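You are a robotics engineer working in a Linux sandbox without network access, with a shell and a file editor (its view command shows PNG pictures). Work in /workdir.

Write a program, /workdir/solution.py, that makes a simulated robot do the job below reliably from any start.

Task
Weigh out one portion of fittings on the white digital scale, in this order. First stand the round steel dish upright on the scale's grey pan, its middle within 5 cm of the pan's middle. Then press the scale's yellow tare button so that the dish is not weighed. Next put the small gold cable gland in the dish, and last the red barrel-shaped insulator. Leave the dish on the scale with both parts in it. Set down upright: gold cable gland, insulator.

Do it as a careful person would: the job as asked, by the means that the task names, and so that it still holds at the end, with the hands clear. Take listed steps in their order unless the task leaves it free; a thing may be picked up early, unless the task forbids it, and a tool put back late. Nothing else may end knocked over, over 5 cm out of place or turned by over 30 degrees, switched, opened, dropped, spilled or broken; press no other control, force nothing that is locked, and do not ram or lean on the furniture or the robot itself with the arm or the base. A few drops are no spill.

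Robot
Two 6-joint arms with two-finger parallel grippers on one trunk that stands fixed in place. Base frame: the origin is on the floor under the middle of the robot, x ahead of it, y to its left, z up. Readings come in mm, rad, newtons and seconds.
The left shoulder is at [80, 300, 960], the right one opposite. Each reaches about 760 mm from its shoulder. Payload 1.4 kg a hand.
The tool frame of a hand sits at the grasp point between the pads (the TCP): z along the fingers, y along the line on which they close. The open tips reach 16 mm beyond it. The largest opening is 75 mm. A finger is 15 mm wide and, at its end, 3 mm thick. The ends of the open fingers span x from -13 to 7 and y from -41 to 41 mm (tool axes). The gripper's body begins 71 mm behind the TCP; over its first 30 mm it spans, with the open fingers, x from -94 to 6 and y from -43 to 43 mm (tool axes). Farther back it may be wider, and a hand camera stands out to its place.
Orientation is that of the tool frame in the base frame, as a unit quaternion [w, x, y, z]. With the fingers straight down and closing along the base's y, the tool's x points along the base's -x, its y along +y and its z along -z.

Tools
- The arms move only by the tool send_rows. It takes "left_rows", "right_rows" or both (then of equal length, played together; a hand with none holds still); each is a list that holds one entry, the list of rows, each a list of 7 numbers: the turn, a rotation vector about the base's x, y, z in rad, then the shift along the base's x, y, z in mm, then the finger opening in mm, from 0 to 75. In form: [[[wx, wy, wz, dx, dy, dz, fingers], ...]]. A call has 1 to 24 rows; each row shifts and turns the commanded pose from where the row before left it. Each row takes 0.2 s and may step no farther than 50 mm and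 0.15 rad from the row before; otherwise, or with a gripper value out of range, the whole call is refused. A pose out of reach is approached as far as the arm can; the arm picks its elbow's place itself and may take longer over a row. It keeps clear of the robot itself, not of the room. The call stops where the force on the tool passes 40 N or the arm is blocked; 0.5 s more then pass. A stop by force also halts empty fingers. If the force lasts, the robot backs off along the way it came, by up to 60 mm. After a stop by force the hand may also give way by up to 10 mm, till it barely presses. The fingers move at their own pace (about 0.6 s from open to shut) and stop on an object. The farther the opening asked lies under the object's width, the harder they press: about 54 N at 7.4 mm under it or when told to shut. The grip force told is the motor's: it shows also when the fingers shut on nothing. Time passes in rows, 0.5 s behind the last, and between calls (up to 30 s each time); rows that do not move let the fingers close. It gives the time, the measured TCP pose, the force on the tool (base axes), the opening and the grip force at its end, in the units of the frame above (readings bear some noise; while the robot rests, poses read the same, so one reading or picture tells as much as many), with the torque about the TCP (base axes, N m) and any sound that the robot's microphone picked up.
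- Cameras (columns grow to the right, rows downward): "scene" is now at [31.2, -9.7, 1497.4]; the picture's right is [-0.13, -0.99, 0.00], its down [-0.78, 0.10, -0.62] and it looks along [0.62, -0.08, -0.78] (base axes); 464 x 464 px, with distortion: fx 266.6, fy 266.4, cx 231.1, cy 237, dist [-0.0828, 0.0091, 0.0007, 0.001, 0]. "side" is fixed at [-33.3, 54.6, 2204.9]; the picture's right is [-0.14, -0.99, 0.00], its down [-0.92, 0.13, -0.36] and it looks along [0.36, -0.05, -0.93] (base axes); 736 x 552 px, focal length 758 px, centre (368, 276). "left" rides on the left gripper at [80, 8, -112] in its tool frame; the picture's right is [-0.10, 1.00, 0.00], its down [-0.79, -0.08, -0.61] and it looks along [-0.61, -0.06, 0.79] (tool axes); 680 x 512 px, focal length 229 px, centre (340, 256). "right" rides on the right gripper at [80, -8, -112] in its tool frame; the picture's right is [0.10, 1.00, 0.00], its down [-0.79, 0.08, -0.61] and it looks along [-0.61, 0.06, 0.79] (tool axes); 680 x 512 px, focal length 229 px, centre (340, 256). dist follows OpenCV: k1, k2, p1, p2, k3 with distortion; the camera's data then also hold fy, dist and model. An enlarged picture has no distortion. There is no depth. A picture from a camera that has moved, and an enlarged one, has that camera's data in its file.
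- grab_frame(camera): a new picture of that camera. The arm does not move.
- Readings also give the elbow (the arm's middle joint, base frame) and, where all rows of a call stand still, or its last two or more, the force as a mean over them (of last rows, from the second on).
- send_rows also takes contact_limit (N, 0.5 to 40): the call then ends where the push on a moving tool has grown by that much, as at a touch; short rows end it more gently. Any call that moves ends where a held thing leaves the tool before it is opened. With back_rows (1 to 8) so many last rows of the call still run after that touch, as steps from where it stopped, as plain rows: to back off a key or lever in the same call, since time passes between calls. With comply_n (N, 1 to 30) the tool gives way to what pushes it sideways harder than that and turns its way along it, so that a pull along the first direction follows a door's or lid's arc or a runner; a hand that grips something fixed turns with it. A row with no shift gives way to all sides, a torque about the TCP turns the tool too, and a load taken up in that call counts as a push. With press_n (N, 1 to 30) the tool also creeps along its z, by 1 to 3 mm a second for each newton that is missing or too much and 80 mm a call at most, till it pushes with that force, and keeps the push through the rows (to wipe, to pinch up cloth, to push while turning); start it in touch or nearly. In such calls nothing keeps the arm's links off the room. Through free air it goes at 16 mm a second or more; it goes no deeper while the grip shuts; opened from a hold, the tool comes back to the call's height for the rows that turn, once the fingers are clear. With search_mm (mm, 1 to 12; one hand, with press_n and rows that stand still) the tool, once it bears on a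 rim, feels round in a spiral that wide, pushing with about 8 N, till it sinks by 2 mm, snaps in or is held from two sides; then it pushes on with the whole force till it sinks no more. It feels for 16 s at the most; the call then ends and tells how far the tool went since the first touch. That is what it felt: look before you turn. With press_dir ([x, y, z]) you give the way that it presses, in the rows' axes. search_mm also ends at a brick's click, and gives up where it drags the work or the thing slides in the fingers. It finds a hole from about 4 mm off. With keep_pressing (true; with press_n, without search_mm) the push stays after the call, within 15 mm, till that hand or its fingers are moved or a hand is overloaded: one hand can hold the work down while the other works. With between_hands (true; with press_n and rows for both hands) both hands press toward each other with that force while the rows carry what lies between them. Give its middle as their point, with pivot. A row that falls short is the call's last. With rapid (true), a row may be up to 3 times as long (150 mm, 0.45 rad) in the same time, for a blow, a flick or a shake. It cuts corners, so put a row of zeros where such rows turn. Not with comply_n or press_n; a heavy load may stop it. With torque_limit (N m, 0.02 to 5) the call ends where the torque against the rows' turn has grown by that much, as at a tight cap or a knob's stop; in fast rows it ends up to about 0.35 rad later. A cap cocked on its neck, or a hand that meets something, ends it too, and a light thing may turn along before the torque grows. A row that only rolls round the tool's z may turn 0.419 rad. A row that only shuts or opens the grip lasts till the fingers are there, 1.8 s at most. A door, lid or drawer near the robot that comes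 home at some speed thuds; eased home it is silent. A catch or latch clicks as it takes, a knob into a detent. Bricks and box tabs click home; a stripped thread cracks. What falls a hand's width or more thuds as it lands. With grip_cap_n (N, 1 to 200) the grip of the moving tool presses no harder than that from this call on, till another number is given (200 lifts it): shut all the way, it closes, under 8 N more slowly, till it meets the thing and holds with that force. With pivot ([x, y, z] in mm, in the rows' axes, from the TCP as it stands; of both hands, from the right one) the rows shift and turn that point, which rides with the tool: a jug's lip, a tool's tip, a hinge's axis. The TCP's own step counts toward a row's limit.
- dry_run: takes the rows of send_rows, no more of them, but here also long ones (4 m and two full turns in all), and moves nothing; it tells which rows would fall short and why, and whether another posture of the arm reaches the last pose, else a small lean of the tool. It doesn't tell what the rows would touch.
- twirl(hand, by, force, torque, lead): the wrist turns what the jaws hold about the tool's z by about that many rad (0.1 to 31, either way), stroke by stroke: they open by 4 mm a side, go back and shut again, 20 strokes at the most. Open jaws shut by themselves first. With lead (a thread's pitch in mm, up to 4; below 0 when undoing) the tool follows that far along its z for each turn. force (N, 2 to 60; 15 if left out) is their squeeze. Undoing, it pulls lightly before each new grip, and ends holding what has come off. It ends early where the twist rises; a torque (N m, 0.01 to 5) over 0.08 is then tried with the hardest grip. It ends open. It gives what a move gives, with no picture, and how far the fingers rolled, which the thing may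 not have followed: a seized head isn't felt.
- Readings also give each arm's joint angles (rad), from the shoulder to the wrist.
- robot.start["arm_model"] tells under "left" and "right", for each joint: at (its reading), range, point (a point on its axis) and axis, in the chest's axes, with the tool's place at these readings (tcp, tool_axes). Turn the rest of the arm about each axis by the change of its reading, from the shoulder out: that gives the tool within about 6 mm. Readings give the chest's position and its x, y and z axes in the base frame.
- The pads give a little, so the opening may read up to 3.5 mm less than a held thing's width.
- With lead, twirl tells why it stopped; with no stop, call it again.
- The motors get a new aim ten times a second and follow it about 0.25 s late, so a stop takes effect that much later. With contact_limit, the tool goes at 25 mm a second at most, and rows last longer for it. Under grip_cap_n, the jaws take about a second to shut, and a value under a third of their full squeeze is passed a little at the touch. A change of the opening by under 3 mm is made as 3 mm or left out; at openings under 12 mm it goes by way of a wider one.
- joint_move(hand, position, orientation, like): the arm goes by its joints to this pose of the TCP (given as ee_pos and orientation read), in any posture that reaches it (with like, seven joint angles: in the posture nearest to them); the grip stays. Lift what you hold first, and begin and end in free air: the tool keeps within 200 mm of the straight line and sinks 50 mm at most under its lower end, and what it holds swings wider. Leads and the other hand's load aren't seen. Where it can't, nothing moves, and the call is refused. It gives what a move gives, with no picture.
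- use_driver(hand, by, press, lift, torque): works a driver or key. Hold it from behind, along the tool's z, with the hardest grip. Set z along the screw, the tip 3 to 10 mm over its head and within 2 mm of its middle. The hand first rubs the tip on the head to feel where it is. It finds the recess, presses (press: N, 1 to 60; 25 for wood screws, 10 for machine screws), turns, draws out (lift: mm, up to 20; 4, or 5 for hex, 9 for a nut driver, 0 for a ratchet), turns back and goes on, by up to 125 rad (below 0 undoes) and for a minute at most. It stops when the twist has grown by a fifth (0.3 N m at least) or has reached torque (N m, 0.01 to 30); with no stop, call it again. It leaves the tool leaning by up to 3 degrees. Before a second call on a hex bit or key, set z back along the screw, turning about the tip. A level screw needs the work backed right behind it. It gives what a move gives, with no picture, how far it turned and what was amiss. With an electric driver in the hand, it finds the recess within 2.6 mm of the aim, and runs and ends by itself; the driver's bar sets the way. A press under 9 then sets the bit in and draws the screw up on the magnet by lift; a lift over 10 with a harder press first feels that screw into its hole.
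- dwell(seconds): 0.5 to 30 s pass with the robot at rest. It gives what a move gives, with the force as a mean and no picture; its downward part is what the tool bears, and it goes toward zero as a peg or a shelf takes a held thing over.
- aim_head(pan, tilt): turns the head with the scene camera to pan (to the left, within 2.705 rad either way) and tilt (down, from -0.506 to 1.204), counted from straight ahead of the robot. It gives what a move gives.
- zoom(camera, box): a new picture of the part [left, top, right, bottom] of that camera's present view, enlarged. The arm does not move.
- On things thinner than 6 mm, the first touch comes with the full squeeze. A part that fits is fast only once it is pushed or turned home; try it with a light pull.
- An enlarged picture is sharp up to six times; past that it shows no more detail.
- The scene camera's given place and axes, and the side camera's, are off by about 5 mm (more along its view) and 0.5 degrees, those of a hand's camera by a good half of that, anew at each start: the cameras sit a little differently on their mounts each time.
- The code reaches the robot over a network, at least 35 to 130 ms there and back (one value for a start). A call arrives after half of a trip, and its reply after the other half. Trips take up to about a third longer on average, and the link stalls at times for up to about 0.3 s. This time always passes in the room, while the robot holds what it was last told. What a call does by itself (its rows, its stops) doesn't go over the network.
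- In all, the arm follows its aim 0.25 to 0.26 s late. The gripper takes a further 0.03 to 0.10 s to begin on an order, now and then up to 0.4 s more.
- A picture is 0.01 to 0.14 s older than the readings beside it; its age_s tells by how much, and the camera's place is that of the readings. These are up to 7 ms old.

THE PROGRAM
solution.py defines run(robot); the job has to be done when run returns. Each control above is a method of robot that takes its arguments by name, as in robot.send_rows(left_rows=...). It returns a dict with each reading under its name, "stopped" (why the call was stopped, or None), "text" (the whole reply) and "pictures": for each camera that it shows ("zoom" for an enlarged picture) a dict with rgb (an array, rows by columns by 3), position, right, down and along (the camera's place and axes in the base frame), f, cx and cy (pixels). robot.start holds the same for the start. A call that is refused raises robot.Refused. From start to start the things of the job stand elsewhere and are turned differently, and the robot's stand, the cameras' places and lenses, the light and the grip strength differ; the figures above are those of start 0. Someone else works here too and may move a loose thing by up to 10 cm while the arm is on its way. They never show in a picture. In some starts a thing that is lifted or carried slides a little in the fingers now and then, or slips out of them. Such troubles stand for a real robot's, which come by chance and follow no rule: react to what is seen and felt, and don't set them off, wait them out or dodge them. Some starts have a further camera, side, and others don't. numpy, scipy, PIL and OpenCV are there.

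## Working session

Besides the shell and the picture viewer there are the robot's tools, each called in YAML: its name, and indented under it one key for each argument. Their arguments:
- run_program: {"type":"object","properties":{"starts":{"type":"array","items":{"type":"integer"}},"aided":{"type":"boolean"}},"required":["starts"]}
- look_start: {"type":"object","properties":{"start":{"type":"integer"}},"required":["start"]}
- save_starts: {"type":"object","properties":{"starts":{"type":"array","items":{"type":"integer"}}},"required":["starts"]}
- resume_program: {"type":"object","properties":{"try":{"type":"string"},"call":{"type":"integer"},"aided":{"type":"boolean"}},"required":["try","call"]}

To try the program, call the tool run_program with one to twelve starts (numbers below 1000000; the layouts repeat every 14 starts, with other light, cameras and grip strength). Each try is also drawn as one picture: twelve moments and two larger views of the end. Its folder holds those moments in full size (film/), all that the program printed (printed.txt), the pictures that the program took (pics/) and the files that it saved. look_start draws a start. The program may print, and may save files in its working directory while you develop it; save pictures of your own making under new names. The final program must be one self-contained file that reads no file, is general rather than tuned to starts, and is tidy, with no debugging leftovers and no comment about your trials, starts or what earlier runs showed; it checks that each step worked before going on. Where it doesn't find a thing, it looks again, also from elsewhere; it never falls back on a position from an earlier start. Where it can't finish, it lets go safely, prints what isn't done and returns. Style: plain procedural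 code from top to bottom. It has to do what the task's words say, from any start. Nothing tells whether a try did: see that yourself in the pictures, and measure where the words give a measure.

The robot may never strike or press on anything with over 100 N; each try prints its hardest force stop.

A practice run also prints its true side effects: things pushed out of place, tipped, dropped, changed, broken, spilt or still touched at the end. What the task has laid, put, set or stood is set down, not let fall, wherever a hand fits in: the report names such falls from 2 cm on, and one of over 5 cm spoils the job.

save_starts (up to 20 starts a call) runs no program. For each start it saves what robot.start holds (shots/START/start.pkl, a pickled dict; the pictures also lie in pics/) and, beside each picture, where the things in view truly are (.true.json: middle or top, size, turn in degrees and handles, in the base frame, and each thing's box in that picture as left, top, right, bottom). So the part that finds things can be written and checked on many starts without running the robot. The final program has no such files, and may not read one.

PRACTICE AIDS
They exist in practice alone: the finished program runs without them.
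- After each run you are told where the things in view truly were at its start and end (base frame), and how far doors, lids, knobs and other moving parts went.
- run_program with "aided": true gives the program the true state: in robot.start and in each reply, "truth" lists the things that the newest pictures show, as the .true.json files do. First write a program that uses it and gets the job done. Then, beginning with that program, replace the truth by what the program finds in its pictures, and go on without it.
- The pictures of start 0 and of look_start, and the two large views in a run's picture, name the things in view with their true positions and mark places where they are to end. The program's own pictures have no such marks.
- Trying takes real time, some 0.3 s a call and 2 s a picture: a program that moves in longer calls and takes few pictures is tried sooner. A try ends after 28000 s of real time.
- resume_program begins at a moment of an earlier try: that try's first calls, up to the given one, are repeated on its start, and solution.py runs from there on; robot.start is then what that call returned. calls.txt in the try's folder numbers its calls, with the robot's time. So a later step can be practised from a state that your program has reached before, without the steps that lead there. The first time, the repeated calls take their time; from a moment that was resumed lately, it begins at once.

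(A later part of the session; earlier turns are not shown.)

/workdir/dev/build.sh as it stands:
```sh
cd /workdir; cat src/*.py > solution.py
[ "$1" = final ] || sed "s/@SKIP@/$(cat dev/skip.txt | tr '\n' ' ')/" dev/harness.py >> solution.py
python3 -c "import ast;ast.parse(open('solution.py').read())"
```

View /tmp/m.png

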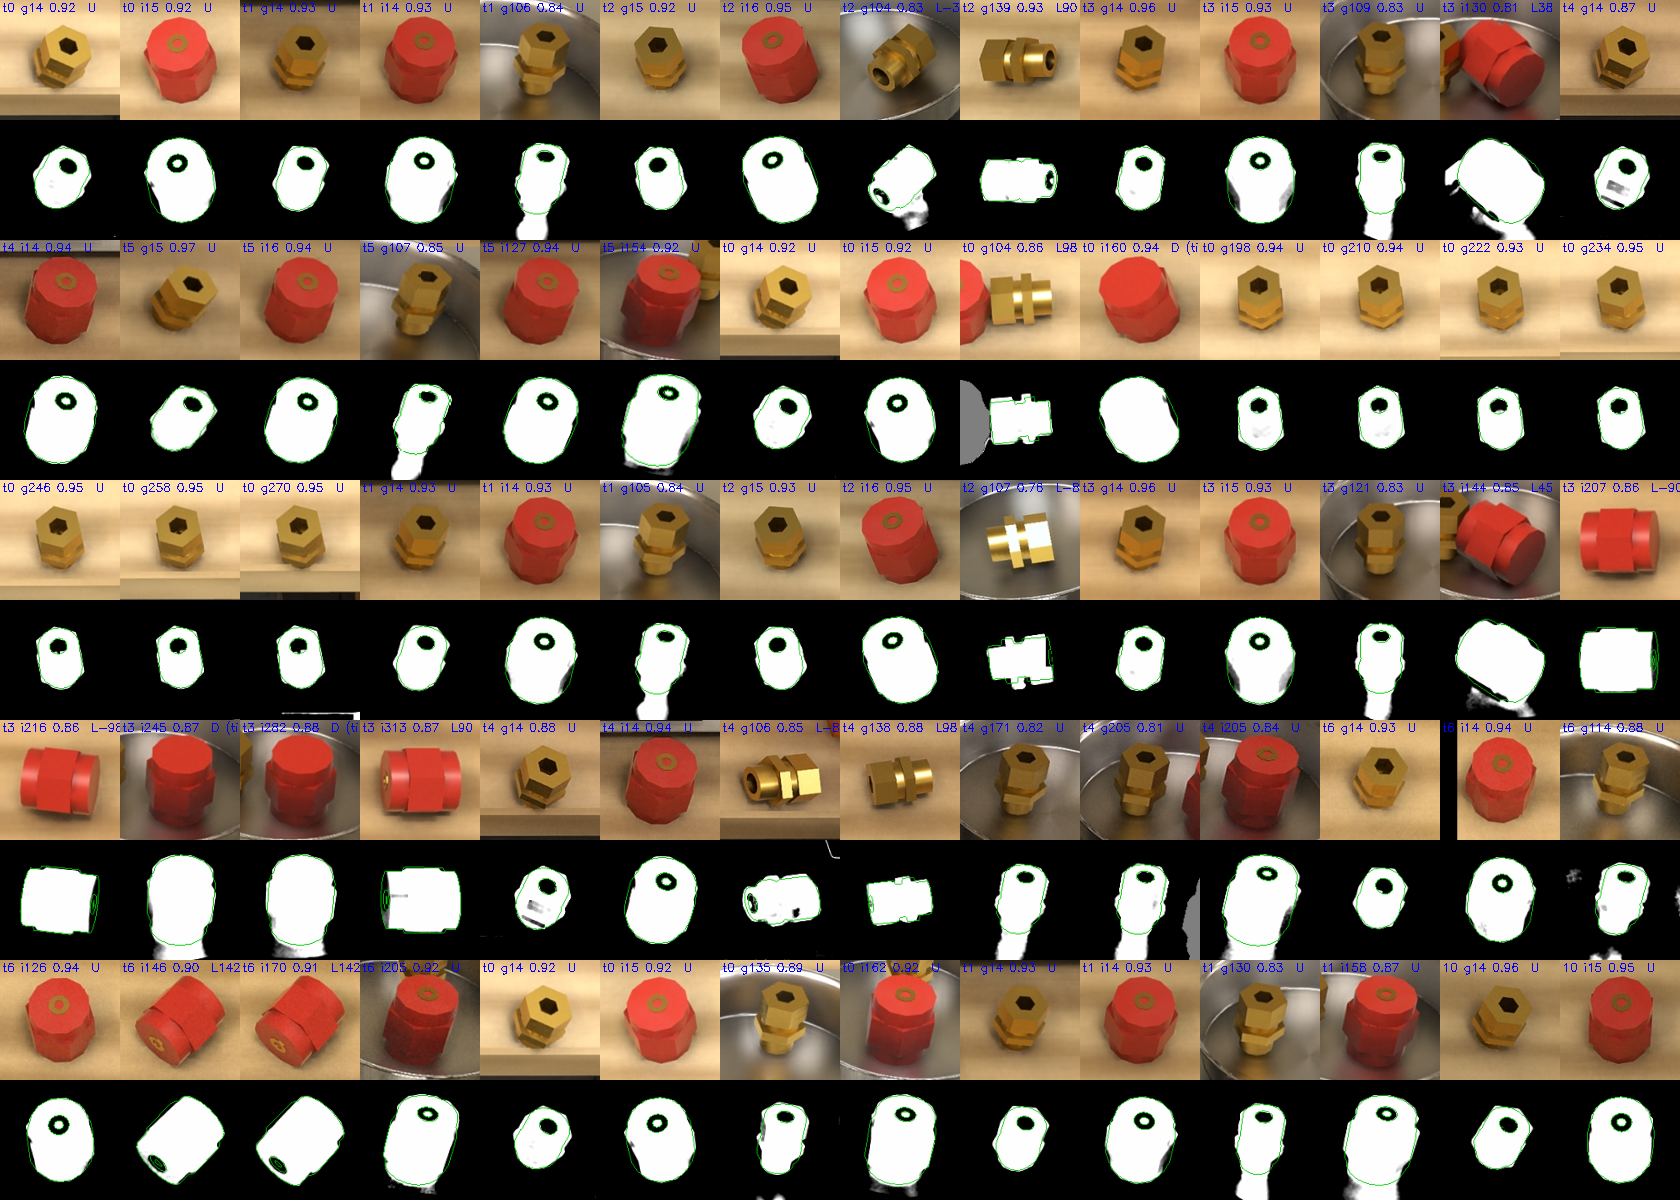

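```bash
cd /workdir && export OMP_NUM_THREADS=1 OPENBLAS_NUM_THREADS=1; python3 dev/testpart.py tile 'runs/007*' 'runs/009*' 'runs/012*' 'runs/014*' | cut -c1-260; python3 dev/testpart.py hand 'runs/012*' 'runs/014*' 'runs/011*' | cut -c1-330
```

```text
7_start0 i7 0.91 [-0.2  1.5] U | g8 0.91 [-0.8 -0.6] U | g109 0.82 [1.1 1. ] U | i145 0.90 [ 3.  -1.5] U
_start12 g7 0.94 [-1.  -0.5] U | i7 0.91 [0.  0.5] U
7_start2 g8 0.94 [-1.4 -1. ] U | i10 0.92 [-0. -0.] U | g122 0.80 [1.2 0.1] U | i158 0.94 [2.7 0.7] U
7_start3 g7 0.91 [-0.3  0.1] U | i7 0.89 [0.1 0.1] U | g130 0.84 [1.1 1.1] U | i180 0.85 [ 2.  -0.5] U
7_start4 g7 0.92 [-1.3  0.3] U | i7 0.93 [0. 0.] U | g117 0.82 [2.1 0.8] U | i156 0.88 [ 3.2 -1.1] U
7_start5 i8 0.91 [0. 1.] U | g9 0.93 [-1.1 -0.4] U | g121 0.79 [1.4 0.1] U
7_start6 g7 0.92 [-0.9  0.8] U | i7 0.91 [-0.4  1.5] U | g118 0.87 [ 2.9 -0.4] U | i155 0.92 [3.2 0.6] U
7_start7 g7 0.91 [-1.4  0.1] U | i7 0.90 [-0.5  1.3] U | g129 0.89 [1.1 1.1] U | i154 0.91 [-1.2  1. ] L-135 (tilt 90 yaw -46)
_start12 g7 0.92 [-1.  -0.7] U | i7 0.89 [0.  1.1] U
_start20 g7 0.92 [-0.8  0.8] U | i7 0.93 [-0.2  1.5] U
_start22 g8 0.88 [-0.5  0.4] U | i8 0.91 [-0. -0.] U
_start23 g9 0.92 [-0.3  0.2] U | i9 0.92 [-0.4  1. ] U | g159 0.76 [12.4 -6.5] L-22 | i159 0.90 [ 2.6 -0.6] U
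_start24 i7 0.91 [-0.9  1.4] U | g8 0.91 [-0.3  0.2] U
_start25 i7 0.93 [0.4 0.8] U | g8 0.89 [-0.3  0.2] U
_start27 g7 0.89 [-1.8  0.5] U | i7 0.92 [0.  1.1] U
9_start7 g7 0.90 [-1.5  0.3] U | i7 0.88 [-0.1  1.8] U
2_start0 i7 0.91 [-0.2  1.4] U | g8 0.86 [-0.3  0.2] U
2_start1 g7 0.92 [-0.4  0.1] U | i7 0.91 [-0.4  0.8] U
_start10 i7 0.93 [-0.8  1.4] U | g8 0.93 [-0.3  0.2] U | g130 0.83 [2.5 0.8] U
_start11 i8 0.93 [0.2 1. ] U | g9 0.91 [-0.3  0.2] U | g104 0.83 [4.5 0.7] L82 (tilt 90 yaw -2) | g120 0.72 [5.6 1.1] L-98 (tilt 90 yaw -2)
2_start2 g8 0.91 [-1.5 -0.9] U | i10 0.91 [-0.6  0.3] U
2_start3 g7 0.90 [-0.3  0.1] U | i7 0.88 [-0.  0.] U
2_start4 g7 0.93 [-1.4  0.4] U | i7 0.93 [0. 0.] U
2_start5 i8 0.90 [0.  1.1] U | g9 0.90 [-0.3  0.3] U | g99 0.86 [-1.4 -1.5] L-142 (tilt 90 yaw 129)
2_start8 g7 0.91 [-0.7  0.3] U | i7 0.90 [-1.2  0.2] U
2_start9 g9 0.89 [-0.3  0.2] U | i9 0.90 [-0.   1.1] U | g150 0.87 [4.1 1.2] L-158 (tilt 90 yaw 110)
4_start0 i7 0.91 [-0.2  1.4] U | g8 0.86 [-0.3  0.2] U
4_start2 g8 0.92 [-1.5 -1.2] U | i10 0.91 [ 0. -0.] U
4_start4 g7 0.93 [-1.4  0.4] U | i7 0.92 [ 0.2 -0.1] U
4_start5 i8 0.91 [0.  1.1] U | g9 0.91 [-0.3  0.3] U
1_start0 g83 0.95 [-2.3  0.4 -0.5] | g87 0.89 [-1.7  0.1 -1.1] | g124 0.23 [  3.   11.3 -18.4] | g139 0.22 [  1.4  11.4 -18.5] | g143 0.20 [-21.3   0.7  -1.6] | g175 0.80 [-5.1  1.  -2.3] | g179 0.69 [-6.4  0.4 -2.9] | g205 0.88 [-2.3  2.1  0.3] | g217 0.87 [-2.3  2.1  0.3] | g229 0.89 [-1.6  1.2  0.2] | g241 0.88 [-2.1  1.5  0.
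1_start1 g79 0.91 [-0.2  0.5 -0. ] | g83 0.85 [-0.5  0.3 -1.1] | i111 0.93 [-0.6  1.1 -0.1] | i115 0.82 [-1.5  1.8 -1.3]
1_start2 g91 0.96 [-0.9 -1.8  0.8] | g95 0.87 [-1.1 -1.5  0.4]
1_start3 g98 0.93 [ 0. -0.  0.] | g102 0.84 [-0.1 -0.1 -0.5] | i127 0.89 [-1.1  1.4  0.3] | i131 0.83 [-1.7  1.6 -0.2] | i157 0.89 [-1.   0.9 -0.1] | i162 0.31 [0.2 0.5 2.3] | i174 0.91 [-0.5  0.5 -0.1] | i179 0.37 [0.7 0.1 2.3] | i211 0.53 [-2.3  4.6 -2.1] | i221 0.92 [-4.2  4.5 -0.9] | i224 0.91 [-5.1  4.1 -1. ] | i254 0.92 [-
1_start4 g83 0.87 [-1.7 -1.2 -1.6] | g86 0.77 [-0.9 -1.  -1. ] | g114 0.94 [-3.8 -1.5  1. ] | g119 0.95 [-3.9 -2.1  0.8] | g143 0.87 [-4.8 -0.3 -0.4] | g147 0.86 [-6.3 -0.7  0.3] | i177 0.93 [-0.2  1.1  0. ] | i182 0.91 [ 0.1 -0.6 -0.5]
1_start6 g89 0.95 [-2.9  1.2  0.7] | g92 0.93 [-2.9  1.1  0.8] | i120 0.90 [-2.2  1.7  2.3] | i130 0.91 [-2.9  2.9  2.1] | i134 0.88 [-3.5  2.9  2.4] | i151 0.95 [-3.4 -2.  -0.2] | i155 0.91 [-4.7 -0.5 -0.2] | i174 0.95 [-4.2 -1.6 -0.2] | i178 0.91 [-4.  -0.9 -0.2]
2_start0 g111 0.95 [-2.3  0.4 -0.5] | g115 0.92 [-1.2 -0.  -1.1] | i141 0.94 [-2.3  2.1  0.7] | i145 0.90 [-3.3  2.5  0.8]
2_start1 g107 0.91 [-0.2  0.5 -0. ] | g111 0.86 [-0.4  0.4 -0.6] | i136 0.93 [-0.1  0.7  0.4] | i140 0.81 [-1.1  1.5 -0.7]
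_start10 g84 0.91 [-1.5  0.9 -0.1] | g88 0.79 [-1.1  0.3 -1.1] | i113 0.92 [0.3 1.3 1.7] | i117 0.86 [0.3 0.5 1.6]
_start11 g85 0.94 [-1.  -2.9  0.2] | g89 0.83 [-0.4 -1.2  0.1] | g110 0.87 [-0.  -1.4  0. ] | g114 0.45 [ 3.3 -3.3  7.7]
2_start2 g99 0.97 [-0.8 -1.8  0.8] | g103 0.87 [-1.1 -1.5  0.4] | i128 0.92 [-0.4 -0.5 -0.5] | i132 0.85 [-0.2  0.8 -1.1]
2_start3 g114 0.93 [-0.2  0.6  0.4] | g118 0.84 [-0.8  0.8 -0.6] | i141 0.90 [-0.3  0.6  0.4] | i145 0.82 [-1.7  1.6 -0.2] | i157 0.91 [0.2 0.2 0.4] | i161 0.83 [ 0. -0.  0.]
2_start4 g117 0.87 [-1.5 -1.4 -1.3] | g120 0.76 [-0.9 -1.  -1. ] | i149 0.93 [ 0. -0.  0.] | i153 0.89 [-0.4  0.4 -0.6]
2_start5 g84 0.89 [-0.4 -1.2 -0.4] | g88 0.80 [-0.5 -2.4 -0.4] | g103 0.92 [-0.5 -0.7 -1.6] | g107 0.76 [-0.8  0.1 -1.9] | g128 0.93 [-0.8  1.7  0.3] | g132 0.88 [-0.7  1.  -0.1] | i158 0.91 [-0.2  0.6 -0. ] | i162 0.79 [-0.3 -0.2 -1.1]
2_start8 g88 0.90 [-0.5  1.2  0.4] | g92 0.82 [-1.1  1.4 -0.7] | i118 0.91 [-0.3 -0.6 -0.4] | i121 0.81 [-0.6 -0.1 -1.6] | i136 0.93 [-0.5  0.4 -0.5] | i139 0.87 [-0.2 -0.1 -0.5]
2_start9 g104 0.90 [-0.5  1.1 -0.5] | g108 0.82 [-1.   2.1 -1.7] | g119 0.86 [-0.6  1.  -0.5] | g123 0.80 [-0.7  0.9 -1.1] | g135 0.82 [-4.4 -0.4  0.1] | g139 0.82 [-4.5  1.7 -0.1]
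4_start0 g117 -0.00 [-7.   9.2 -4.9] | g127 0.92 [-1.2 -1.3  0.1] | g131 0.90 [-1.2 -1.3  0.1] | i158 0.94 [-3.4  2.7  0.7] | i162 0.89 [-4.4  2.9  0.2]
4_start2 g101 0.96 [-0.5 -1.3  0.9] | g105 0.87 [-0.8 -0.9 -0.1] | i131 0.92 [-0.1  0.7 -0.4] | i135 0.84 [-0.2  0.8 -1.1]
4_start4 g89 0.88 [-1.5 -1.4 -1.3] | g92 0.78 [-0.6 -0.5 -1. ]
4_start5 g118 0.92 [-0.3 -0.7 -0.4] | g122 0.82 [-0.2 -2.6 -0.9] | i146 0.91 [-0.2  0.6 -0. ] | i150 0.78 [-0.1 -1.5 -1.5]
```

View /tmp/m.png

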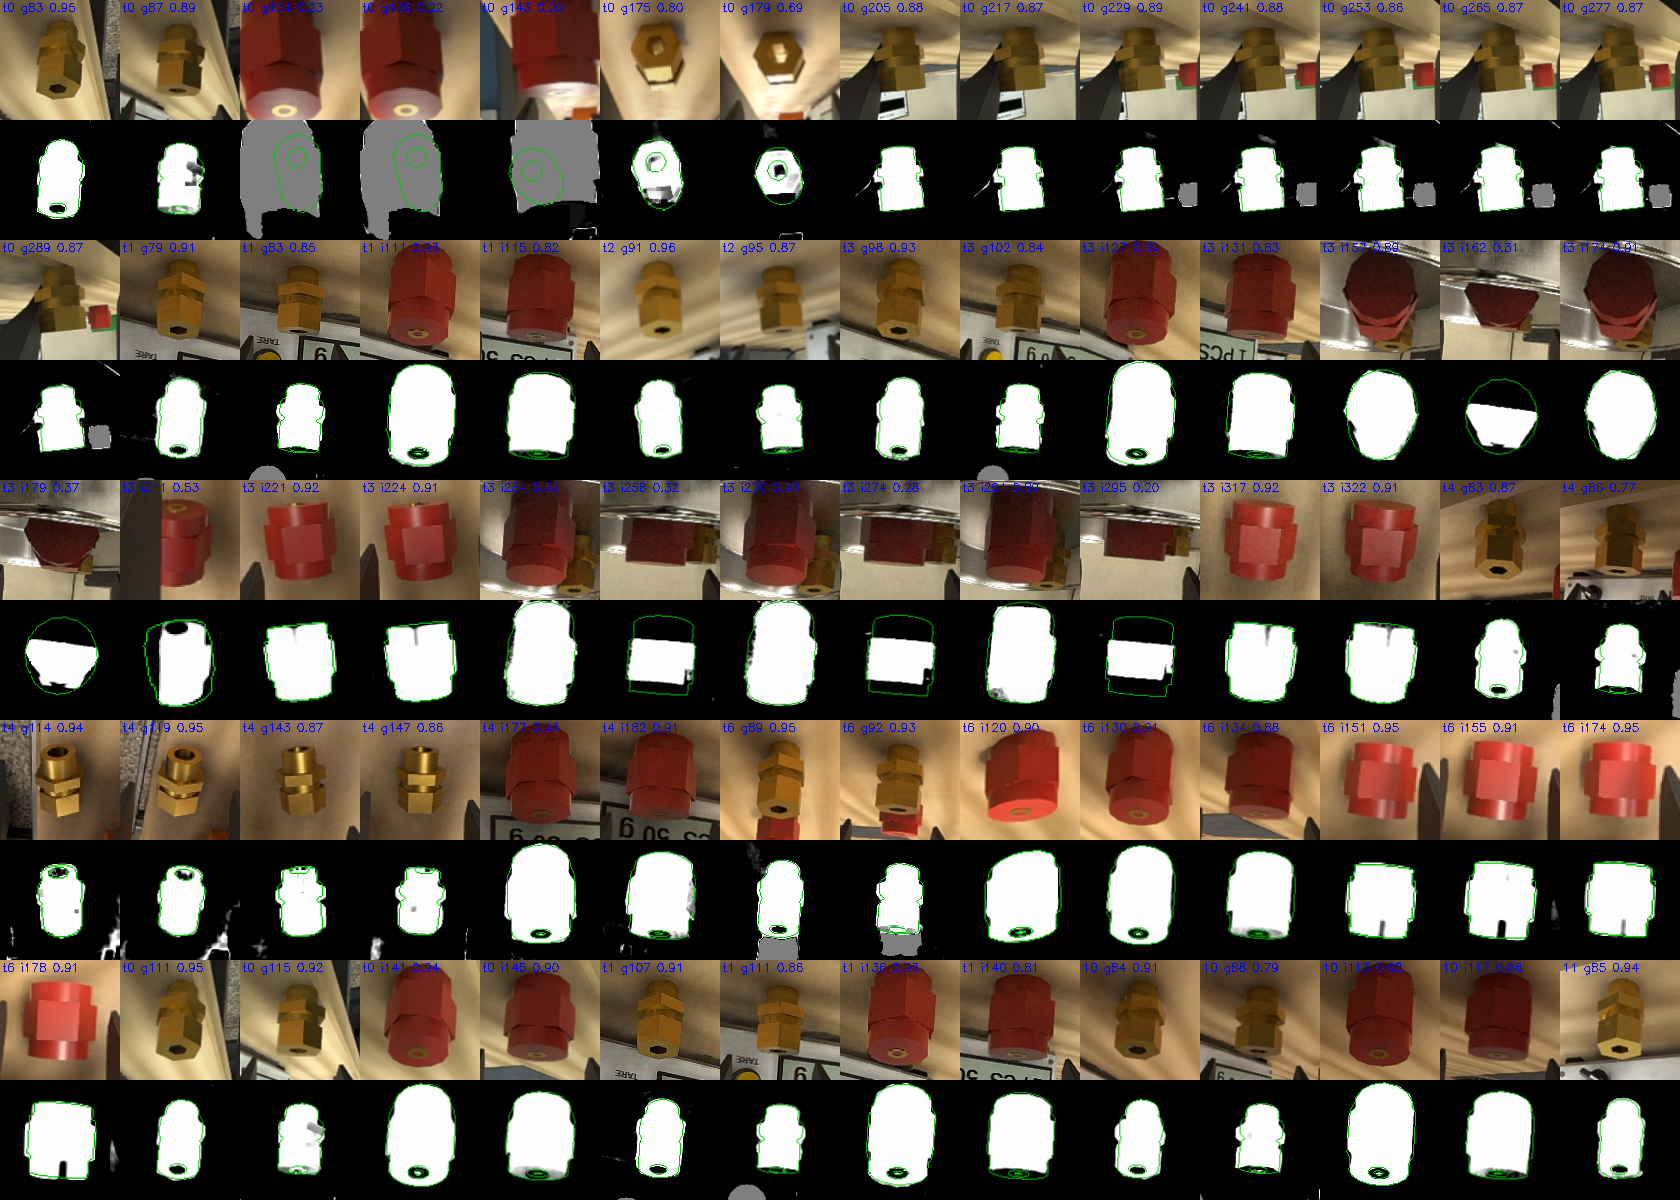

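```bash
cd /workdir && export OMP_NUM_THREADS=1 OPENBLAS_NUM_THREADS=1; python3 dev/testpart.py close 'runs/009*' | cut -c1-260; bash dev/build.sh; awk 'length>120{print FILENAME": "FNR}' src/*.py
```

```text
_start12 g14 0.93 [-0.9 -0.3] U | i15 0.93 [0. 1.] U | g124 0.82 [2.  0.5] U | i144 0.93 [0.4 0.6] U | i178 0.86 [ 1.8 -0.2] U
_start20 g14 0.92 [-0.3  1.1] U | i14 0.94 [0.  1.5] U | g117 0.93 [ 2.2 -0.5] U | i152 0.90 [2.7 0.1] U
_start22 g15 0.91 [-0.3  0.6] U | i15 0.92 [-0.2 -0. ] U | g109 0.84 [ 3.2 -0.9] U | i138 0.91 [ 2.7 -0.3] U
_start23 g16 0.91 [-0.3  0.7] U | i17 0.94 [-0.   1.1] U | g120 0.84 [ 2.3 -1. ] U | i156 0.92 [ 2.9 -0.9] U
_start24 g14 0.95 [-0.8  0.3] U | i15 0.94 [-0.6  1.4] U | g109 0.86 [2.6 0.3] U | i145 0.85 [ 3.1 -0.5] U
_start25 g14 0.92 [-0.3  0.2] U | i15 0.94 [0.  0.5] U | g133 0.89 [ 3.2 -0.4] U | i160 0.93 [ 3.1 -0.8] U
_start27 g14 0.95 [-1.   0.6] U | i14 0.94 [0.  1.1] U | g104 0.89 [ 2.4 -0.3] U | i135 0.89 [2.1 0.1] U
9_start7 g14 0.90 [-0.8  0.6] U | i15 0.92 [-0.8  1.2] U | g113 0.89 [1.3 0.6] U | i149 0.85 [ 2.  -0.7] U
```

run_program:
  starts: [35,38,1001,1063,1070,1065,1039]

```text
start 35: the program ran to its end; ended at 213 s after 139 calls; force stops 0; side effects: gland gold tipped; gland gold on the floor; gland gold was dropped, not set down; picture: runs/022_start35/film.png
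truly, at the start (base frame, mm): steel parts dish middle [517.0, 246.0, 881.0], turned 173.0 degrees; counting scale pan top [693.0, -50.0, 957.0], turned -90.0 degrees; counting scale tare button middle [527.0, -75.0, 914.0], slid to -0.0 (shut 0.0, open 4.0); gold cable gland middle [378.0, -69.0, 877.0], turned 22.0 degrees; parts dish top [517.0, 246.0, 874.0], turned 173.0 degrees; busbar insulator middle [394.0, 131.0, 880.0], turned 44.0 degrees; terminal block middle [415.0, -320.0, 885.0], turned -90.0 degrees; terminal block middle [415.0, -270.0, 885.0], turned -90.0 degrees; terminal block middle [415.0, -420.0, 885.0], turned -90.0 degrees; article dial middle [523.0, -145.0, 892.0], turned to 0.0 degrees (shut 0.0, open 120.0); store counter second drawer middle [538.0, -275.0, 735.0], slid to 0.0 (shut 0.0, open 360.0); white-tab relay middle [473.0, -530.0, 888.0], turned -90.0 degrees; white-tab relay middle [473.0, -585.0, 888.0], turned -90.0 degrees; ticket printer print button middle [625.0, -450.0, 966.0], slid to -0.0 (shut 0.0, open 4.0); white-tab relay middle [473.0, -640.0, 888.0], turned -90.0 degrees; ticket printer middle [665.0, -450.0, 910.0], turned -90.0 degrees
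truly, at the end (base frame, mm): steel parts dish middle [671.0, -55.0, 978.0], turned 143.0 degrees; counting scale pan top [693.0, -50.0, 957.0], turned -90.0 degrees; counting scale tare button middle [527.0, -75.0, 914.0], slid to -0.0 (shut 0.0, open 4.0); gold cable gland middle [857.0, -69.0, 14.0], turned 89.0 degrees; parts dish top [671.0, -55.0, 971.0], turned 143.0 degrees; busbar insulator middle [394.0, 131.0, 880.0], turned 44.0 degrees; terminal block middle [415.0, -420.0, 885.0], turned -90.0 degrees; terminal block middle [415.0, -370.0, 885.0], turned -90.0 degrees; terminal block middle [415.0, -320.0, 885.0], turned -90.0 degrees; terminal block middle [415.0, -270.0, 885.0], turned -90.0 degrees; white-tab relay middle [473.0, -530.0, 888.0], turned -90.0 degrees; white-tab relay middle [473.0, -585.0, 888.0], turned -90.0 degrees; white-tab relay middle [473.0, -640.0, 888.0], turned -90.0 degrees; ticket printer print button middle [625.0, -450.0, 966.0], slid to -0.0 (shut 0.0, open 4.0); article dial middle [523.0, -145.0, 892.0], turned to 0.0 degrees (shut 0.0, open 120.0); ticket printer middle [665.0, -450.0, 910.0], turned -90.0 degrees
truly, parts that move: counting scale tare button slides from 0 (shut) to 4 (open) mm: -0 at the start, -0 to 2.4 on the way, -0 at the end; article dial turns from 0 (shut) to 120 (open) degrees: 0 at the start, 0 to 0 on the way, 0 at the end; store counter second drawer slides from 0 (shut) to 360 (open) mm: 0 at the start, 0 to 0 on the way, 0 at the end; ticket printer print button slides from 0 (shut) to 4 (open) mm: -0 at the start, -0 to -0 on the way, -0 at the end; booking dial turns from 0 (shut) to 120 (open) degrees: -0 at the start, -0 to -0 on the way, -0 at the end; terminal drawer slides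 from 0 (shut) to 208 (open) mm: 0 at the start, 0 to 0 on the way, 0 at the end; sensor drawer slides from 0 (shut) to 208 (open) mm: 0 at the start, 0 to 0 on the way, 0 at the end; lug drawer slides from 0 (shut) to 208 (open) mm: 0 at the start, 0 to 0 on the way, 0 at the end
Trying again: the right hand was stopped: stopped in row 8 (right hand): the held thing left the tool; the commanded pose is now the measured one.
Giving up: the gland is nowhere to be seen.
Not done: stand the gland in the dish; stand the insulator in the dish.

start 38: the program ran to its end; ended at 216 s after 142 calls; force stops 0; side effects: none; picture: runs/022_start38/film.png
truly, at the start (base frame, mm): steel parts dish middle [546.0, 155.0, 881.0], turned -90.0 degrees; counting scale pan top [635.0, -191.0, 957.0], turned -90.0 degrees; counting scale tare button middle [469.0, -216.0, 914.0], slid to -0.0 (shut 0.0, open 4.0); gold cable gland middle [377.0, -244.0, 877.0], turned -159.0 degrees; parts dish top [546.0, 155.0, 874.0], turned -90.0 degrees; busbar insulator middle [389.0, -19.0, 880.0], turned 56.0 degrees; terminal block middle [415.0, -370.0, 885.0], turned -90.0 degrees; article dial middle [465.0, -286.0, 892.0], turned to 0.0 degrees (shut 0.0, open 120.0); terminal block middle [415.0, -420.0, 885.0], turned -90.0 degrees; terminal block middle [415.0, -470.0, 885.0], turned -90.0 degrees; terminal block middle [415.0, -520.0, 885.0], turned -90.0 degrees; store counter second drawer middle [538.0, -375.0, 735.0], slid to 0.0 (shut 0.0, open 360.0); counting scale middle [625.0, -191.0, 908.0], turned -90.0 degrees; store counter first drawer middle [538.0, 575.0, 735.0], slid to 0.0 (shut 0.0, open 360.0); booking dial middle [735.0, 380.0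, 898.0], turned to 0.0 degrees (shut 0.0, open 120.0); white-tab relay middle [415.0, -671.0, 888.0], turned -90.0 degrees
truly, at the end (base frame, mm): steel parts dish middle [637.0, -188.0, 978.0], turned -122.0 degrees; counting scale pan top [635.0, -191.0, 957.0], turned -90.0 degrees; counting scale tare button middle [469.0, -216.0, 914.0], slid to -0.0 (shut 0.0, open 4.0); gold cable gland middle [668.0, -208.0, 988.0], turned 153.0 degrees; parts dish top [637.0, -188.0, 971.0], turned -122.0 degrees; busbar insulator middle [622.0, -188.0, 991.0], turned 23.0 degrees; terminal block middle [415.0, -420.0, 885.0], turned -90.0 degrees; terminal block middle [415.0, -370.0, 885.0], turned -90.0 degrees; terminal block middle [415.0, -470.0, 885.0], turned -90.0 degrees; terminal block middle [415.0, -520.0, 885.0], turned -90.0 degrees; article dial middle [465.0, -286.0, 892.0], turned to 0.0 degrees (shut 0.0, open 120.0); white-tab relay middle [415.0, -671.0, 888.0], turned -90.0 degrees; ticket printer print button middle [625.0, -550.0, 966.0], slid to -0.0 (shut 0.0, open 4.0); white-tab relay middle [415.0, -726.0, 888.0], turned -90.0 degrees; store counter second drawer middle [538.0, -375.0, 735.0], slid to 0.0 (shut 0.0, open 360.0); ticket printer middle [665.0, -550.0, 910.0], turned -90.0 degrees
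truly, parts that move: counting scale tare button slides from 0 (shut) to 4 (open) mm: -0 at the start, -0 to 3.5 on the way, -0 at the end; article dial turns from 0 (shut) to 120 (open) degrees: 0 at the start, 0 to 0 on the way, 0 at the end; store counter second drawer slides from 0 (shut) to 360 (open) mm: 0 at the start, 0 to 0 on the way, 0 at the end; store counter first drawer slides from 0 (shut) to 360 (open) mm: 0 at the start, 0 to 0 on the way, 0 at the end; booking dial turns from 0 (shut) to 120 (open) degrees: 0 at the start, 0 to 0 on the way, 0 at the end; ticket printer print button slides from 0 (shut) to 4 (open) mm: -0 at the start, -0 to -0 on the way, -0 at the end; ticket roll cover turns from 0 (shut) to 95 (open) degrees: -0 at the start, -0 to -0 on the way, -0 at the end
The job is done.

start 1001: the program ran to its end; ended at 229 s after 154 calls; force stops 0; side effects: none; picture: runs/022_start1001/film.png
truly, at the start (base frame, mm): steel parts dish middle [517.0, 246.0, 881.0], turned 173.0 degrees; counting scale pan top [693.0, -50.0, 957.0], turned -90.0 degrees; counting scale tare button middle [527.0, -75.0, 914.0], slid to -0.0 (shut 0.0, open 4.0); gold cable gland middle [378.0, -69.0, 877.0], turned 22.0 degrees; parts dish top [517.0, 246.0, 874.0], turned 173.0 degrees; busbar insulator middle [394.0, 131.0, 880.0], turned 44.0 degrees; terminal block middle [415.0, -320.0, 885.0], turned -90.0 degrees; terminal block middle [415.0, -270.0, 885.0], turned -90.0 degrees; terminal block middle [415.0, -420.0, 885.0], turned -90.0 degrees; article dial middle [523.0, -145.0, 892.0], turned to 0.0 degrees (shut 0.0, open 120.0); store counter second drawer middle [538.0, -275.0, 735.0], slid to 0.0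 (shut 0.0, open 360.0); white-tab relay middle [473.0, -530.0, 888.0], turned -90.0 degrees; white-tab relay middle [473.0, -585.0, 888.0], turned -90.0 degrees; ticket printer print button middle [625.0, -450.0, 966.0], slid to -0.0 (shut 0.0, open 4.0); ticket printer middle [665.0, -450.0, 910.0], turned -90.0 degrees; booking dial middle [735.0, 480.0, 898.0], turned to -0.0 degrees (shut 0.0, open 120.0)
truly, at the end (base frame, mm): steel parts dish middle [666.0, -57.0, 978.0], turned 138.0 degrees; counting scale pan top [693.0, -50.0, 957.0], turned -90.0 degrees; counting scale tare button middle [527.0, -75.0, 914.0], slid to -0.0 (shut 0.0, open 4.0); gold cable gland middle [687.0, -82.0, 988.0], turned 18.0 degrees; parts dish top [666.0, -57.0, 971.0], turned 138.0 degrees; busbar insulator middle [640.0, -58.0, 991.0], turned 14.0 degrees; terminal block middle [415.0, -420.0, 885.0], turned -90.0 degrees; terminal block middle [415.0, -370.0, 885.0], turned -90.0 degrees; terminal block middle [415.0, -320.0, 885.0], turned -90.0 degrees; terminal block middle [415.0, -270.0, 885.0], turned -90.0 degrees; white-tab relay middle [473.0, -530.0, 888.0], turned -90.0 degrees; white-tab relay middle [473.0, -585.0, 888.0], turned -90.0 degrees; white-tab relay middle [473.0, -640.0, 888.0], turned -90.0 degrees; ticket printer print button middle [625.0, -450.0, 966.0], slid to -0.0 (shut 0.0, open 4.0); article dial middle [523.0, -145.0, 892.0], turned to 0.0 degrees (shut 0.0, open 120.0); ticket printer middle [665.0, -450.0, 910.0], turned -90.0 degrees
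truly, parts that move: counting scale tare button slides from 0 (shut) to 4 (open) mm: -0 at the start, -0 to 2.1 on the way, -0 at the end; article dial turns from 0 (shut) to 120 (open) degrees: 0 at the start, 0 to 0 on the way, 0 at the end; store counter second drawer slides from 0 (shut) to 360 (open) mm: 0 at the start, 0 to 0 on the way, 0 at the end; ticket printer print button slides from 0 (shut) to 4 (open) mm: -0 at the start, -0 to -0 on the way, -0 at the end; booking dial turns from 0 (shut) to 120 (open) degrees: -0 at the start, -0 to -0 on the way, -0 at the end; ticket roll cover turns from 0 (shut) to 95 (open) degrees: -0 at the start, -0 to -0 on the way, -0 at the end
The job is done.

start 1063: the program ran to its end; ended at 307 s after 186 calls; force stops 0; side effects: none; picture: runs/022_start1063/film.png
truly, at the start (base frame, mm): steel parts dish middle [519.0, 211.0, 881.0], turned -97.0 degrees; counting scale pan top [718.0, -100.0, 957.0], turned -90.0 degrees; counting scale tare button middle [552.0, -125.0, 914.0], slid to -0.0 (shut 0.0, open 4.0); gold cable gland middle [458.0, -44.0, 877.0], turned 63.0 degrees; parts dish top [519.0, 211.0, 874.0], turned -97.0 degrees; busbar insulator middle [506.0, 18.0, 880.0], turned -173.0 degrees; terminal block middle [465.0, -320.0, 885.0], turned -90.0 degrees; terminal block middle [465.0, -420.0, 885.0], turned -90.0 degrees; terminal block middle [465.0, -470.0, 885.0], turned -90.0 degrees; article dial middle [548.0, -195.0, 892.0], turned to 0.0 degrees (shut 0.0, open 120.0); store counter second drawer middle [588.0, -325.0, 735.0], slid to 0.0 (shut 0.0, open 360.0); white-tab relay middle [498.0, -580.0, 888.0], turned -90.0 degrees; ticket printer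 print button middle [675.0, -500.0, 966.0], slid to -0.0 (shut 0.0, open 4.0); ticket printer middle [715.0, -500.0, 910.0], turned -90.0 degrees; counting scale middle [708.0, -100.0, 908.0], turned -90.0 degrees; store counter first drawer middle [588.0, 625.0, 735.0], slid to 0.0 (shut 0.0, open 360.0)
truly, at the end (base frame, mm): steel parts dish middle [692.0, -109.0, 978.0], turned -126.0 degrees; counting scale pan top [718.0, -100.0, 957.0], turned -90.0 degrees; counting scale tare button middle [552.0, -125.0, 914.0], slid to -0.0 (shut 0.0, open 4.0); gold cable gland middle [686.0, -82.0, 988.0], turned 52.0 degrees; parts dish top [692.0, -109.0, 971.0], turned -126.0 degrees; busbar insulator middle [678.0, -136.0, 991.0], turned -39.0 degrees; terminal block middle [465.0, -420.0, 885.0], turned -90.0 degrees; terminal block middle [465.0, -370.0, 885.0], turned -90.0 degrees; terminal block middle [465.0, -470.0, 885.0], turned -90.0 degrees; terminal block middle [465.0, -320.0, 885.0], turned -90.0 degrees; white-tab relay middle [498.0, -580.0, 888.0], turned -90.0 degrees; white-tab relay middle [498.0, -635.0, 888.0], turned -90.0 degrees; article dial middle [548.0, -195.0, 892.0], turned to 0.0 degrees (shut 0.0, open 120.0); white-tab relay middle [498.0, -690.0, 888.0], turned -90.0 degrees; ticket printer print button middle [675.0, -500.0, 966.0], slid to -0.0 (shut 0.0, open 4.0); ticket printer middle [715.0, -500.0, 910.0], turned -90.0 degrees
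truly, parts that move: counting scale tare button slides from 0 (shut) to 4 (open) mm: -0 at the start, -0 to 4 on the way, -0 at the end; article dial turns from 0 (shut) to 120 (open) degrees: 0 at the start, 0 to 0 on the way, 0 at the end; store counter second drawer slides from 0 (shut) to 360 (open) mm: 0 at the start, 0 to 0 on the way, 0 at the end; ticket printer print button slides from 0 (shut) to 4 (open) mm: -0 at the start, -0 to -0 on the way, -0 at the end; store counter first drawer slides from 0 (shut) to 360 (open) mm: 0 at the start, 0 to 0 on the way, 0 at the end; booking dial turns from 0 (shut) to 120 (open) degrees: -0 at the start, -0 to -0 on the way, -0 at the end
Trying again: the right hand was stopped: stopped in row 7 (right hand): the held thing left the tool; the commanded pose is now the measured one.
Trying again: the right hand was stopped: stopped in row 9 (right hand): the held thing left the tool; the commanded pose is now the measured one.
The job is done.

start 1070: the program ran to its end; ended at 220 s after 146 calls; force stops 0; side effects: none; picture: runs/022_start1070/film.png
truly, at the start (base frame, mm): steel parts dish middle [637.0, 77.0, 881.0], turned 179.0 degrees; counting scale pan top [622.0, -200.0, 957.0], turned -90.0 degrees; counting scale tare button middle [456.0, -225.0, 914.0], slid to -0.0 (shut 0.0, open 4.0); gold cable gland middle [350.0, -119.0, 877.0], turned -33.0 degrees; parts dish top [637.0, 77.0, 874.0], turned 179.0 degrees; busbar insulator middle [368.0, -37.0, 880.0], turned 98.0 degrees; terminal block middle [365.0, -420.0, 885.0], turned -90.0 degrees; article dial middle [452.0, -295.0, 892.0], turned to 0.0 degrees (shut 0.0, open 120.0); terminal block middle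 [365.0, -470.0, 885.0], turned -90.0 degrees; terminal block middle [365.0, -520.0, 885.0], turned -90.0 degrees; store counter second drawer middle [488.0, -425.0, 735.0], slid to 0.0 (shut 0.0, open 360.0); terminal block middle [365.0, -570.0, 885.0], turned -90.0 degrees; store counter first drawer middle [488.0, 525.0, 735.0], slid to 0.0 (shut 0.0, open 360.0); booking dial middle [685.0, 330.0, 898.0], turned to 0.0 degrees (shut 0.0, open 120.0); counting scale middle [612.0, -200.0, 908.0], turned -90.0 degrees; white-tab relay middle [402.0, -680.0, 888.0], turned -90.0 degrees
truly, at the end (base frame, mm): steel parts dish middle [630.0, -198.0, 978.0], turned 159.0 degrees; counting scale pan top [622.0, -200.0, 957.0], turned -90.0 degrees; counting scale tare button middle [456.0, -225.0, 914.0], slid to -0.0 (shut 0.0, open 4.0); gold cable gland middle [661.0, -209.0, 988.0], turned -117.0 degrees; parts dish top [630.0, -198.0, 971.0], turned 159.0 degrees; busbar insulator middle [615.0, -188.0, 991.0], turned 71.0 degrees; terminal block middle [365.0, -420.0, 885.0], turned -90.0 degrees; terminal block middle [365.0, -470.0, 885.0], turned -90.0 degrees; terminal block middle [365.0, -520.0, 885.0], turned -90.0 degrees; terminal block middle [365.0, -570.0, 885.0], turned -90.0 degrees; article dial middle [452.0, -295.0, 892.0], turned to 0.0 degrees (shut 0.0, open 120.0); white-tab relay middle [402.0, -680.0, 888.0], turned -90.0 degrees; ticket printer print button middle [575.0, -600.0, 966.0], slid to -0.0 (shut 0.0, open 4.0); store counter second drawer middle [488.0, -425.0, 735.0], slid to 0.0 (shut 0.0, open 360.0); white-tab relay middle [402.0, -735.0, 888.0], turned -90.0 degrees; ticket printer middle [615.0, -600.0, 910.0], turned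 -90.0 degrees
truly, parts that move: counting scale tare button slides from 0 (shut) to 4 (open) mm: -0 at the start, -0 to 4 on the way, -0 at the end; article dial turns from 0 (shut) to 120 (open) degrees: 0 at the start, 0 to 0 on the way, 0 at the end; store counter second drawer slides from 0 (shut) to 360 (open) mm: 0 at the start, 0 to 0 on the way, 0 at the end; store counter first drawer slides from 0 (shut) to 360 (open) mm: 0 at the start, 0 to 0 on the way, 0 at the end; booking dial turns from 0 (shut) to 120 (open) degrees: 0 at the start, 0 to 0 on the way, 0 at the end; ticket printer print button slides from 0 (shut) to 4 (open) mm: -0 at the start, -0 to -0 on the way, -0 at the end; ticket roll cover turns from 0 (shut) to 95 (open) degrees: -0 at the start, -0 to -0 on the way, -0 at the end
The job is done.

start 1065: the program ran to its end; ended at 217 s after 143 calls; force stops 0; side effects: none; picture: runs/022_start1065/film.png
truly, at the start (base frame, mm): steel parts dish middle [507.0, 110.0, 881.0], turned -62.0 degrees; counting scale pan top [685.0, -157.0, 957.0], turned -90.0 degrees; counting scale tare button middle [519.0, -182.0, 914.0], slid to -0.0 (shut 0.0, open 4.0); gold cable gland middle [474.0, -177.0, 877.0], turned -157.0 degrees; parts dish top [507.0, 110.0, 874.0], turned -62.0 degrees; busbar insulator middle [440.0, -107.0, 880.0], turned -157.0 degrees; article dial middle [515.0, -252.0, 892.0], turned to 0.0 degrees (shut 0.0, open 120.0); terminal block middle [465.0, -420.0, 885.0], turned -90.0 degrees; terminal block middle [465.0, -470.0, 885.0], turned -90.0 degrees; terminal block middle [465.0, -520.0, 885.0], turned -90.0 degrees; store counter second drawer middle [588.0, -425.0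, 735.0], slid to 0.0 (shut 0.0, open 360.0); terminal block middle [465.0, -570.0, 885.0], turned -90.0 degrees; counting scale middle [675.0, -157.0, 908.0], turned -90.0 degrees; store counter first drawer middle [588.0, 525.0, 735.0], slid to 0.0 (shut 0.0, open 360.0); booking dial middle [785.0, 330.0, 898.0], turned to 0.0 degrees (shut 0.0, open 120.0); white-tab relay middle [465.0, -692.0, 888.0], turned -90.0 degrees
truly, at the end (base frame, mm): steel parts dish middle [655.0, -164.0, 978.0], turned -80.0 degrees; counting scale pan top [685.0, -157.0, 957.0], turned -90.0 degrees; counting scale tare button middle [519.0, -182.0, 914.0], slid to -0.0 (shut 0.0, open 4.0); gold cable gland middle [677.0, -188.0, 988.0], turned -163.0 degrees; parts dish top [655.0, -164.0, 971.0], turned -80.0 degrees; busbar insulator middle [640.0, -155.0, 991.0], turned -174.0 degrees; terminal block middle [465.0, -420.0, 885.0], turned -90.0 degrees; terminal block middle [465.0, -470.0, 885.0], turned -90.0 degrees; terminal block middle [465.0, -520.0, 885.0], turned -90.0 degrees; terminal block middle [465.0, -570.0, 885.0], turned -90.0 degrees; article dial middle [515.0, -252.0, 892.0], turned to 0.0 degrees (shut 0.0, open 120.0); white-tab relay middle [465.0, -637.0, 888.0], turned -90.0 degrees; white-tab relay middle [465.0, -692.0, 888.0], turned -90.0 degrees; white-tab relay middle [465.0, -747.0, 888.0], turned -90.0 degrees; ticket printer print button middle [675.0, -600.0, 966.0], slid to -0.0 (shut 0.0, open 4.0); store counter second drawer middle [588.0, -425.0, 735.0], slid to 0.0 (shut 0.0, open 360.0)
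truly, parts that move: counting scale tare button slides from 0 (shut) to 4 (open) mm: -0 at the start, -0 to 2.2 on the way, -0 at the end; article dial turns from 0 (shut) to 120 (open) degrees: 0 at the start, 0 to 0 on the way, 0 at the end; store counter second drawer slides from 0 (shut) to 360 (open) mm: 0 at the start, 0 to 0 on the way, 0 at the end; store counter first drawer slides from 0 (shut) to 360 (open) mm: 0 at the start, 0 to 0 on the way, 0 at the end; booking dial turns from 0 (shut) to 120 (open) degrees: 0 at the start, 0 to 0 on the way, 0 at the end; ticket printer print button slides from 0 (shut) to 4 (open) mm: -0 at the start, -0 to -0 on the way, -0 at the end
The job is done.

start 1039: the program ran to its end; ended at 228 s after 145 calls; force stops 0; side effects: none; picture: runs/022_start1039/film.png
truly, at the start (base frame, mm): steel parts dish middle [585.0, 225.0, 881.0], turned -132.0 degrees; counting scale pan top [685.0, -49.0, 957.0], turned -90.0 degrees; counting scale tare button middle [519.0, -74.0, 914.0], slid to -0.0 (shut 0.0, open 4.0); gold cable gland middle [451.0, -95.0, 877.0], turned -132.0 degrees; parts dish top [585.0, 225.0, 874.0], turned -132.0 degrees; busbar insulator middle [448.0, 12.0, 880.0], turned 149.0 degrees; terminal block middle [465.0, -320.0, 885.0], turned -90.0 degrees; terminal block middle [465.0, -420.0, 885.0], turned -90.0 degrees; terminal block middle [465.0, -470.0, 885.0], turned -90.0 degrees; article dial middle [515.0, -144.0, 892.0], turned to 0.0 degrees (shut 0.0, open 120.0); white-tab relay middle [465.0, -529.0, 888.0], turned -90.0 degrees; store counter second drawer middle [588.0, -325.0, 735.0], slid to 0.0 (shut 0.0, open 360.0); ticket printer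 print button middle [675.0, -500.0, 966.0], slid to -0.0 (shut 0.0, open 4.0); ticket printer middle [715.0, -500.0, 910.0], turned -90.0 degrees; counting scale middle [675.0, -49.0, 908.0], turned -90.0 degrees; store counter first drawer middle [588.0, 625.0, 735.0], slid to 0.0 (shut 0.0, open 360.0)
truly, at the end (base frame, mm): steel parts dish middle [655.0, -53.0, 978.0], turned -175.0 degrees; counting scale pan top [685.0, -49.0, 957.0], turned -90.0 degrees; counting scale tare button middle [519.0, -74.0, 914.0], slid to -0.0 (shut 0.0, open 4.0); gold cable gland middle [659.0, -20.0, 988.0], turned -132.0 degrees; parts dish top [655.0, -53.0, 971.0], turned -175.0 degrees; busbar insulator middle [639.0, -62.0, 991.0], turned 140.0 degrees; terminal block middle [465.0, -420.0, 885.0], turned -90.0 degrees; terminal block middle [465.0, -370.0, 885.0], turned -90.0 degrees; terminal block middle [465.0, -470.0, 885.0], turned -90.0 degrees; terminal block middle [465.0, -320.0, 885.0], turned -90.0 degrees; white-tab relay middle [465.0, -529.0, 888.0], turned -90.0 degrees; white-tab relay middle [465.0, -584.0, 888.0], turned -90.0 degrees; white-tab relay middle [465.0, -639.0, 888.0], turned -90.0 degrees; article dial middle [515.0, -144.0, 892.0], turned to 0.0 degrees (shut 0.0, open 120.0); ticket printer print button middle [675.0, -500.0, 966.0], slid to -0.0 (shut 0.0, open 4.0)
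truly, parts that move: counting scale tare button slides from 0 (shut) to 4 (open) mm: -0 at the start, -0 to 3.5 on the way, -0 at the end; article dial turns from 0 (shut) to 120 (open) degrees: 0 at the start, 0 to 0 on the way, 0 at the end; store counter second drawer slides from 0 (shut) to 360 (open) mm: 0 at the start, 0 to 0 on the way, 0 at the end; ticket printer print button slides from 0 (shut) to 4 (open) mm: -0 at the start, -0 to -0 on the way, -0 at the end; store counter first drawer slides from 0 (shut) to 360 (open) mm: 0 at the start, 0 to 0 on the way, 0 at the end; booking dial turns from 0 (shut) to 120 (open) degrees: 0 at the start, 0 to 0 on the way, 0 at the end
The job is done.
```

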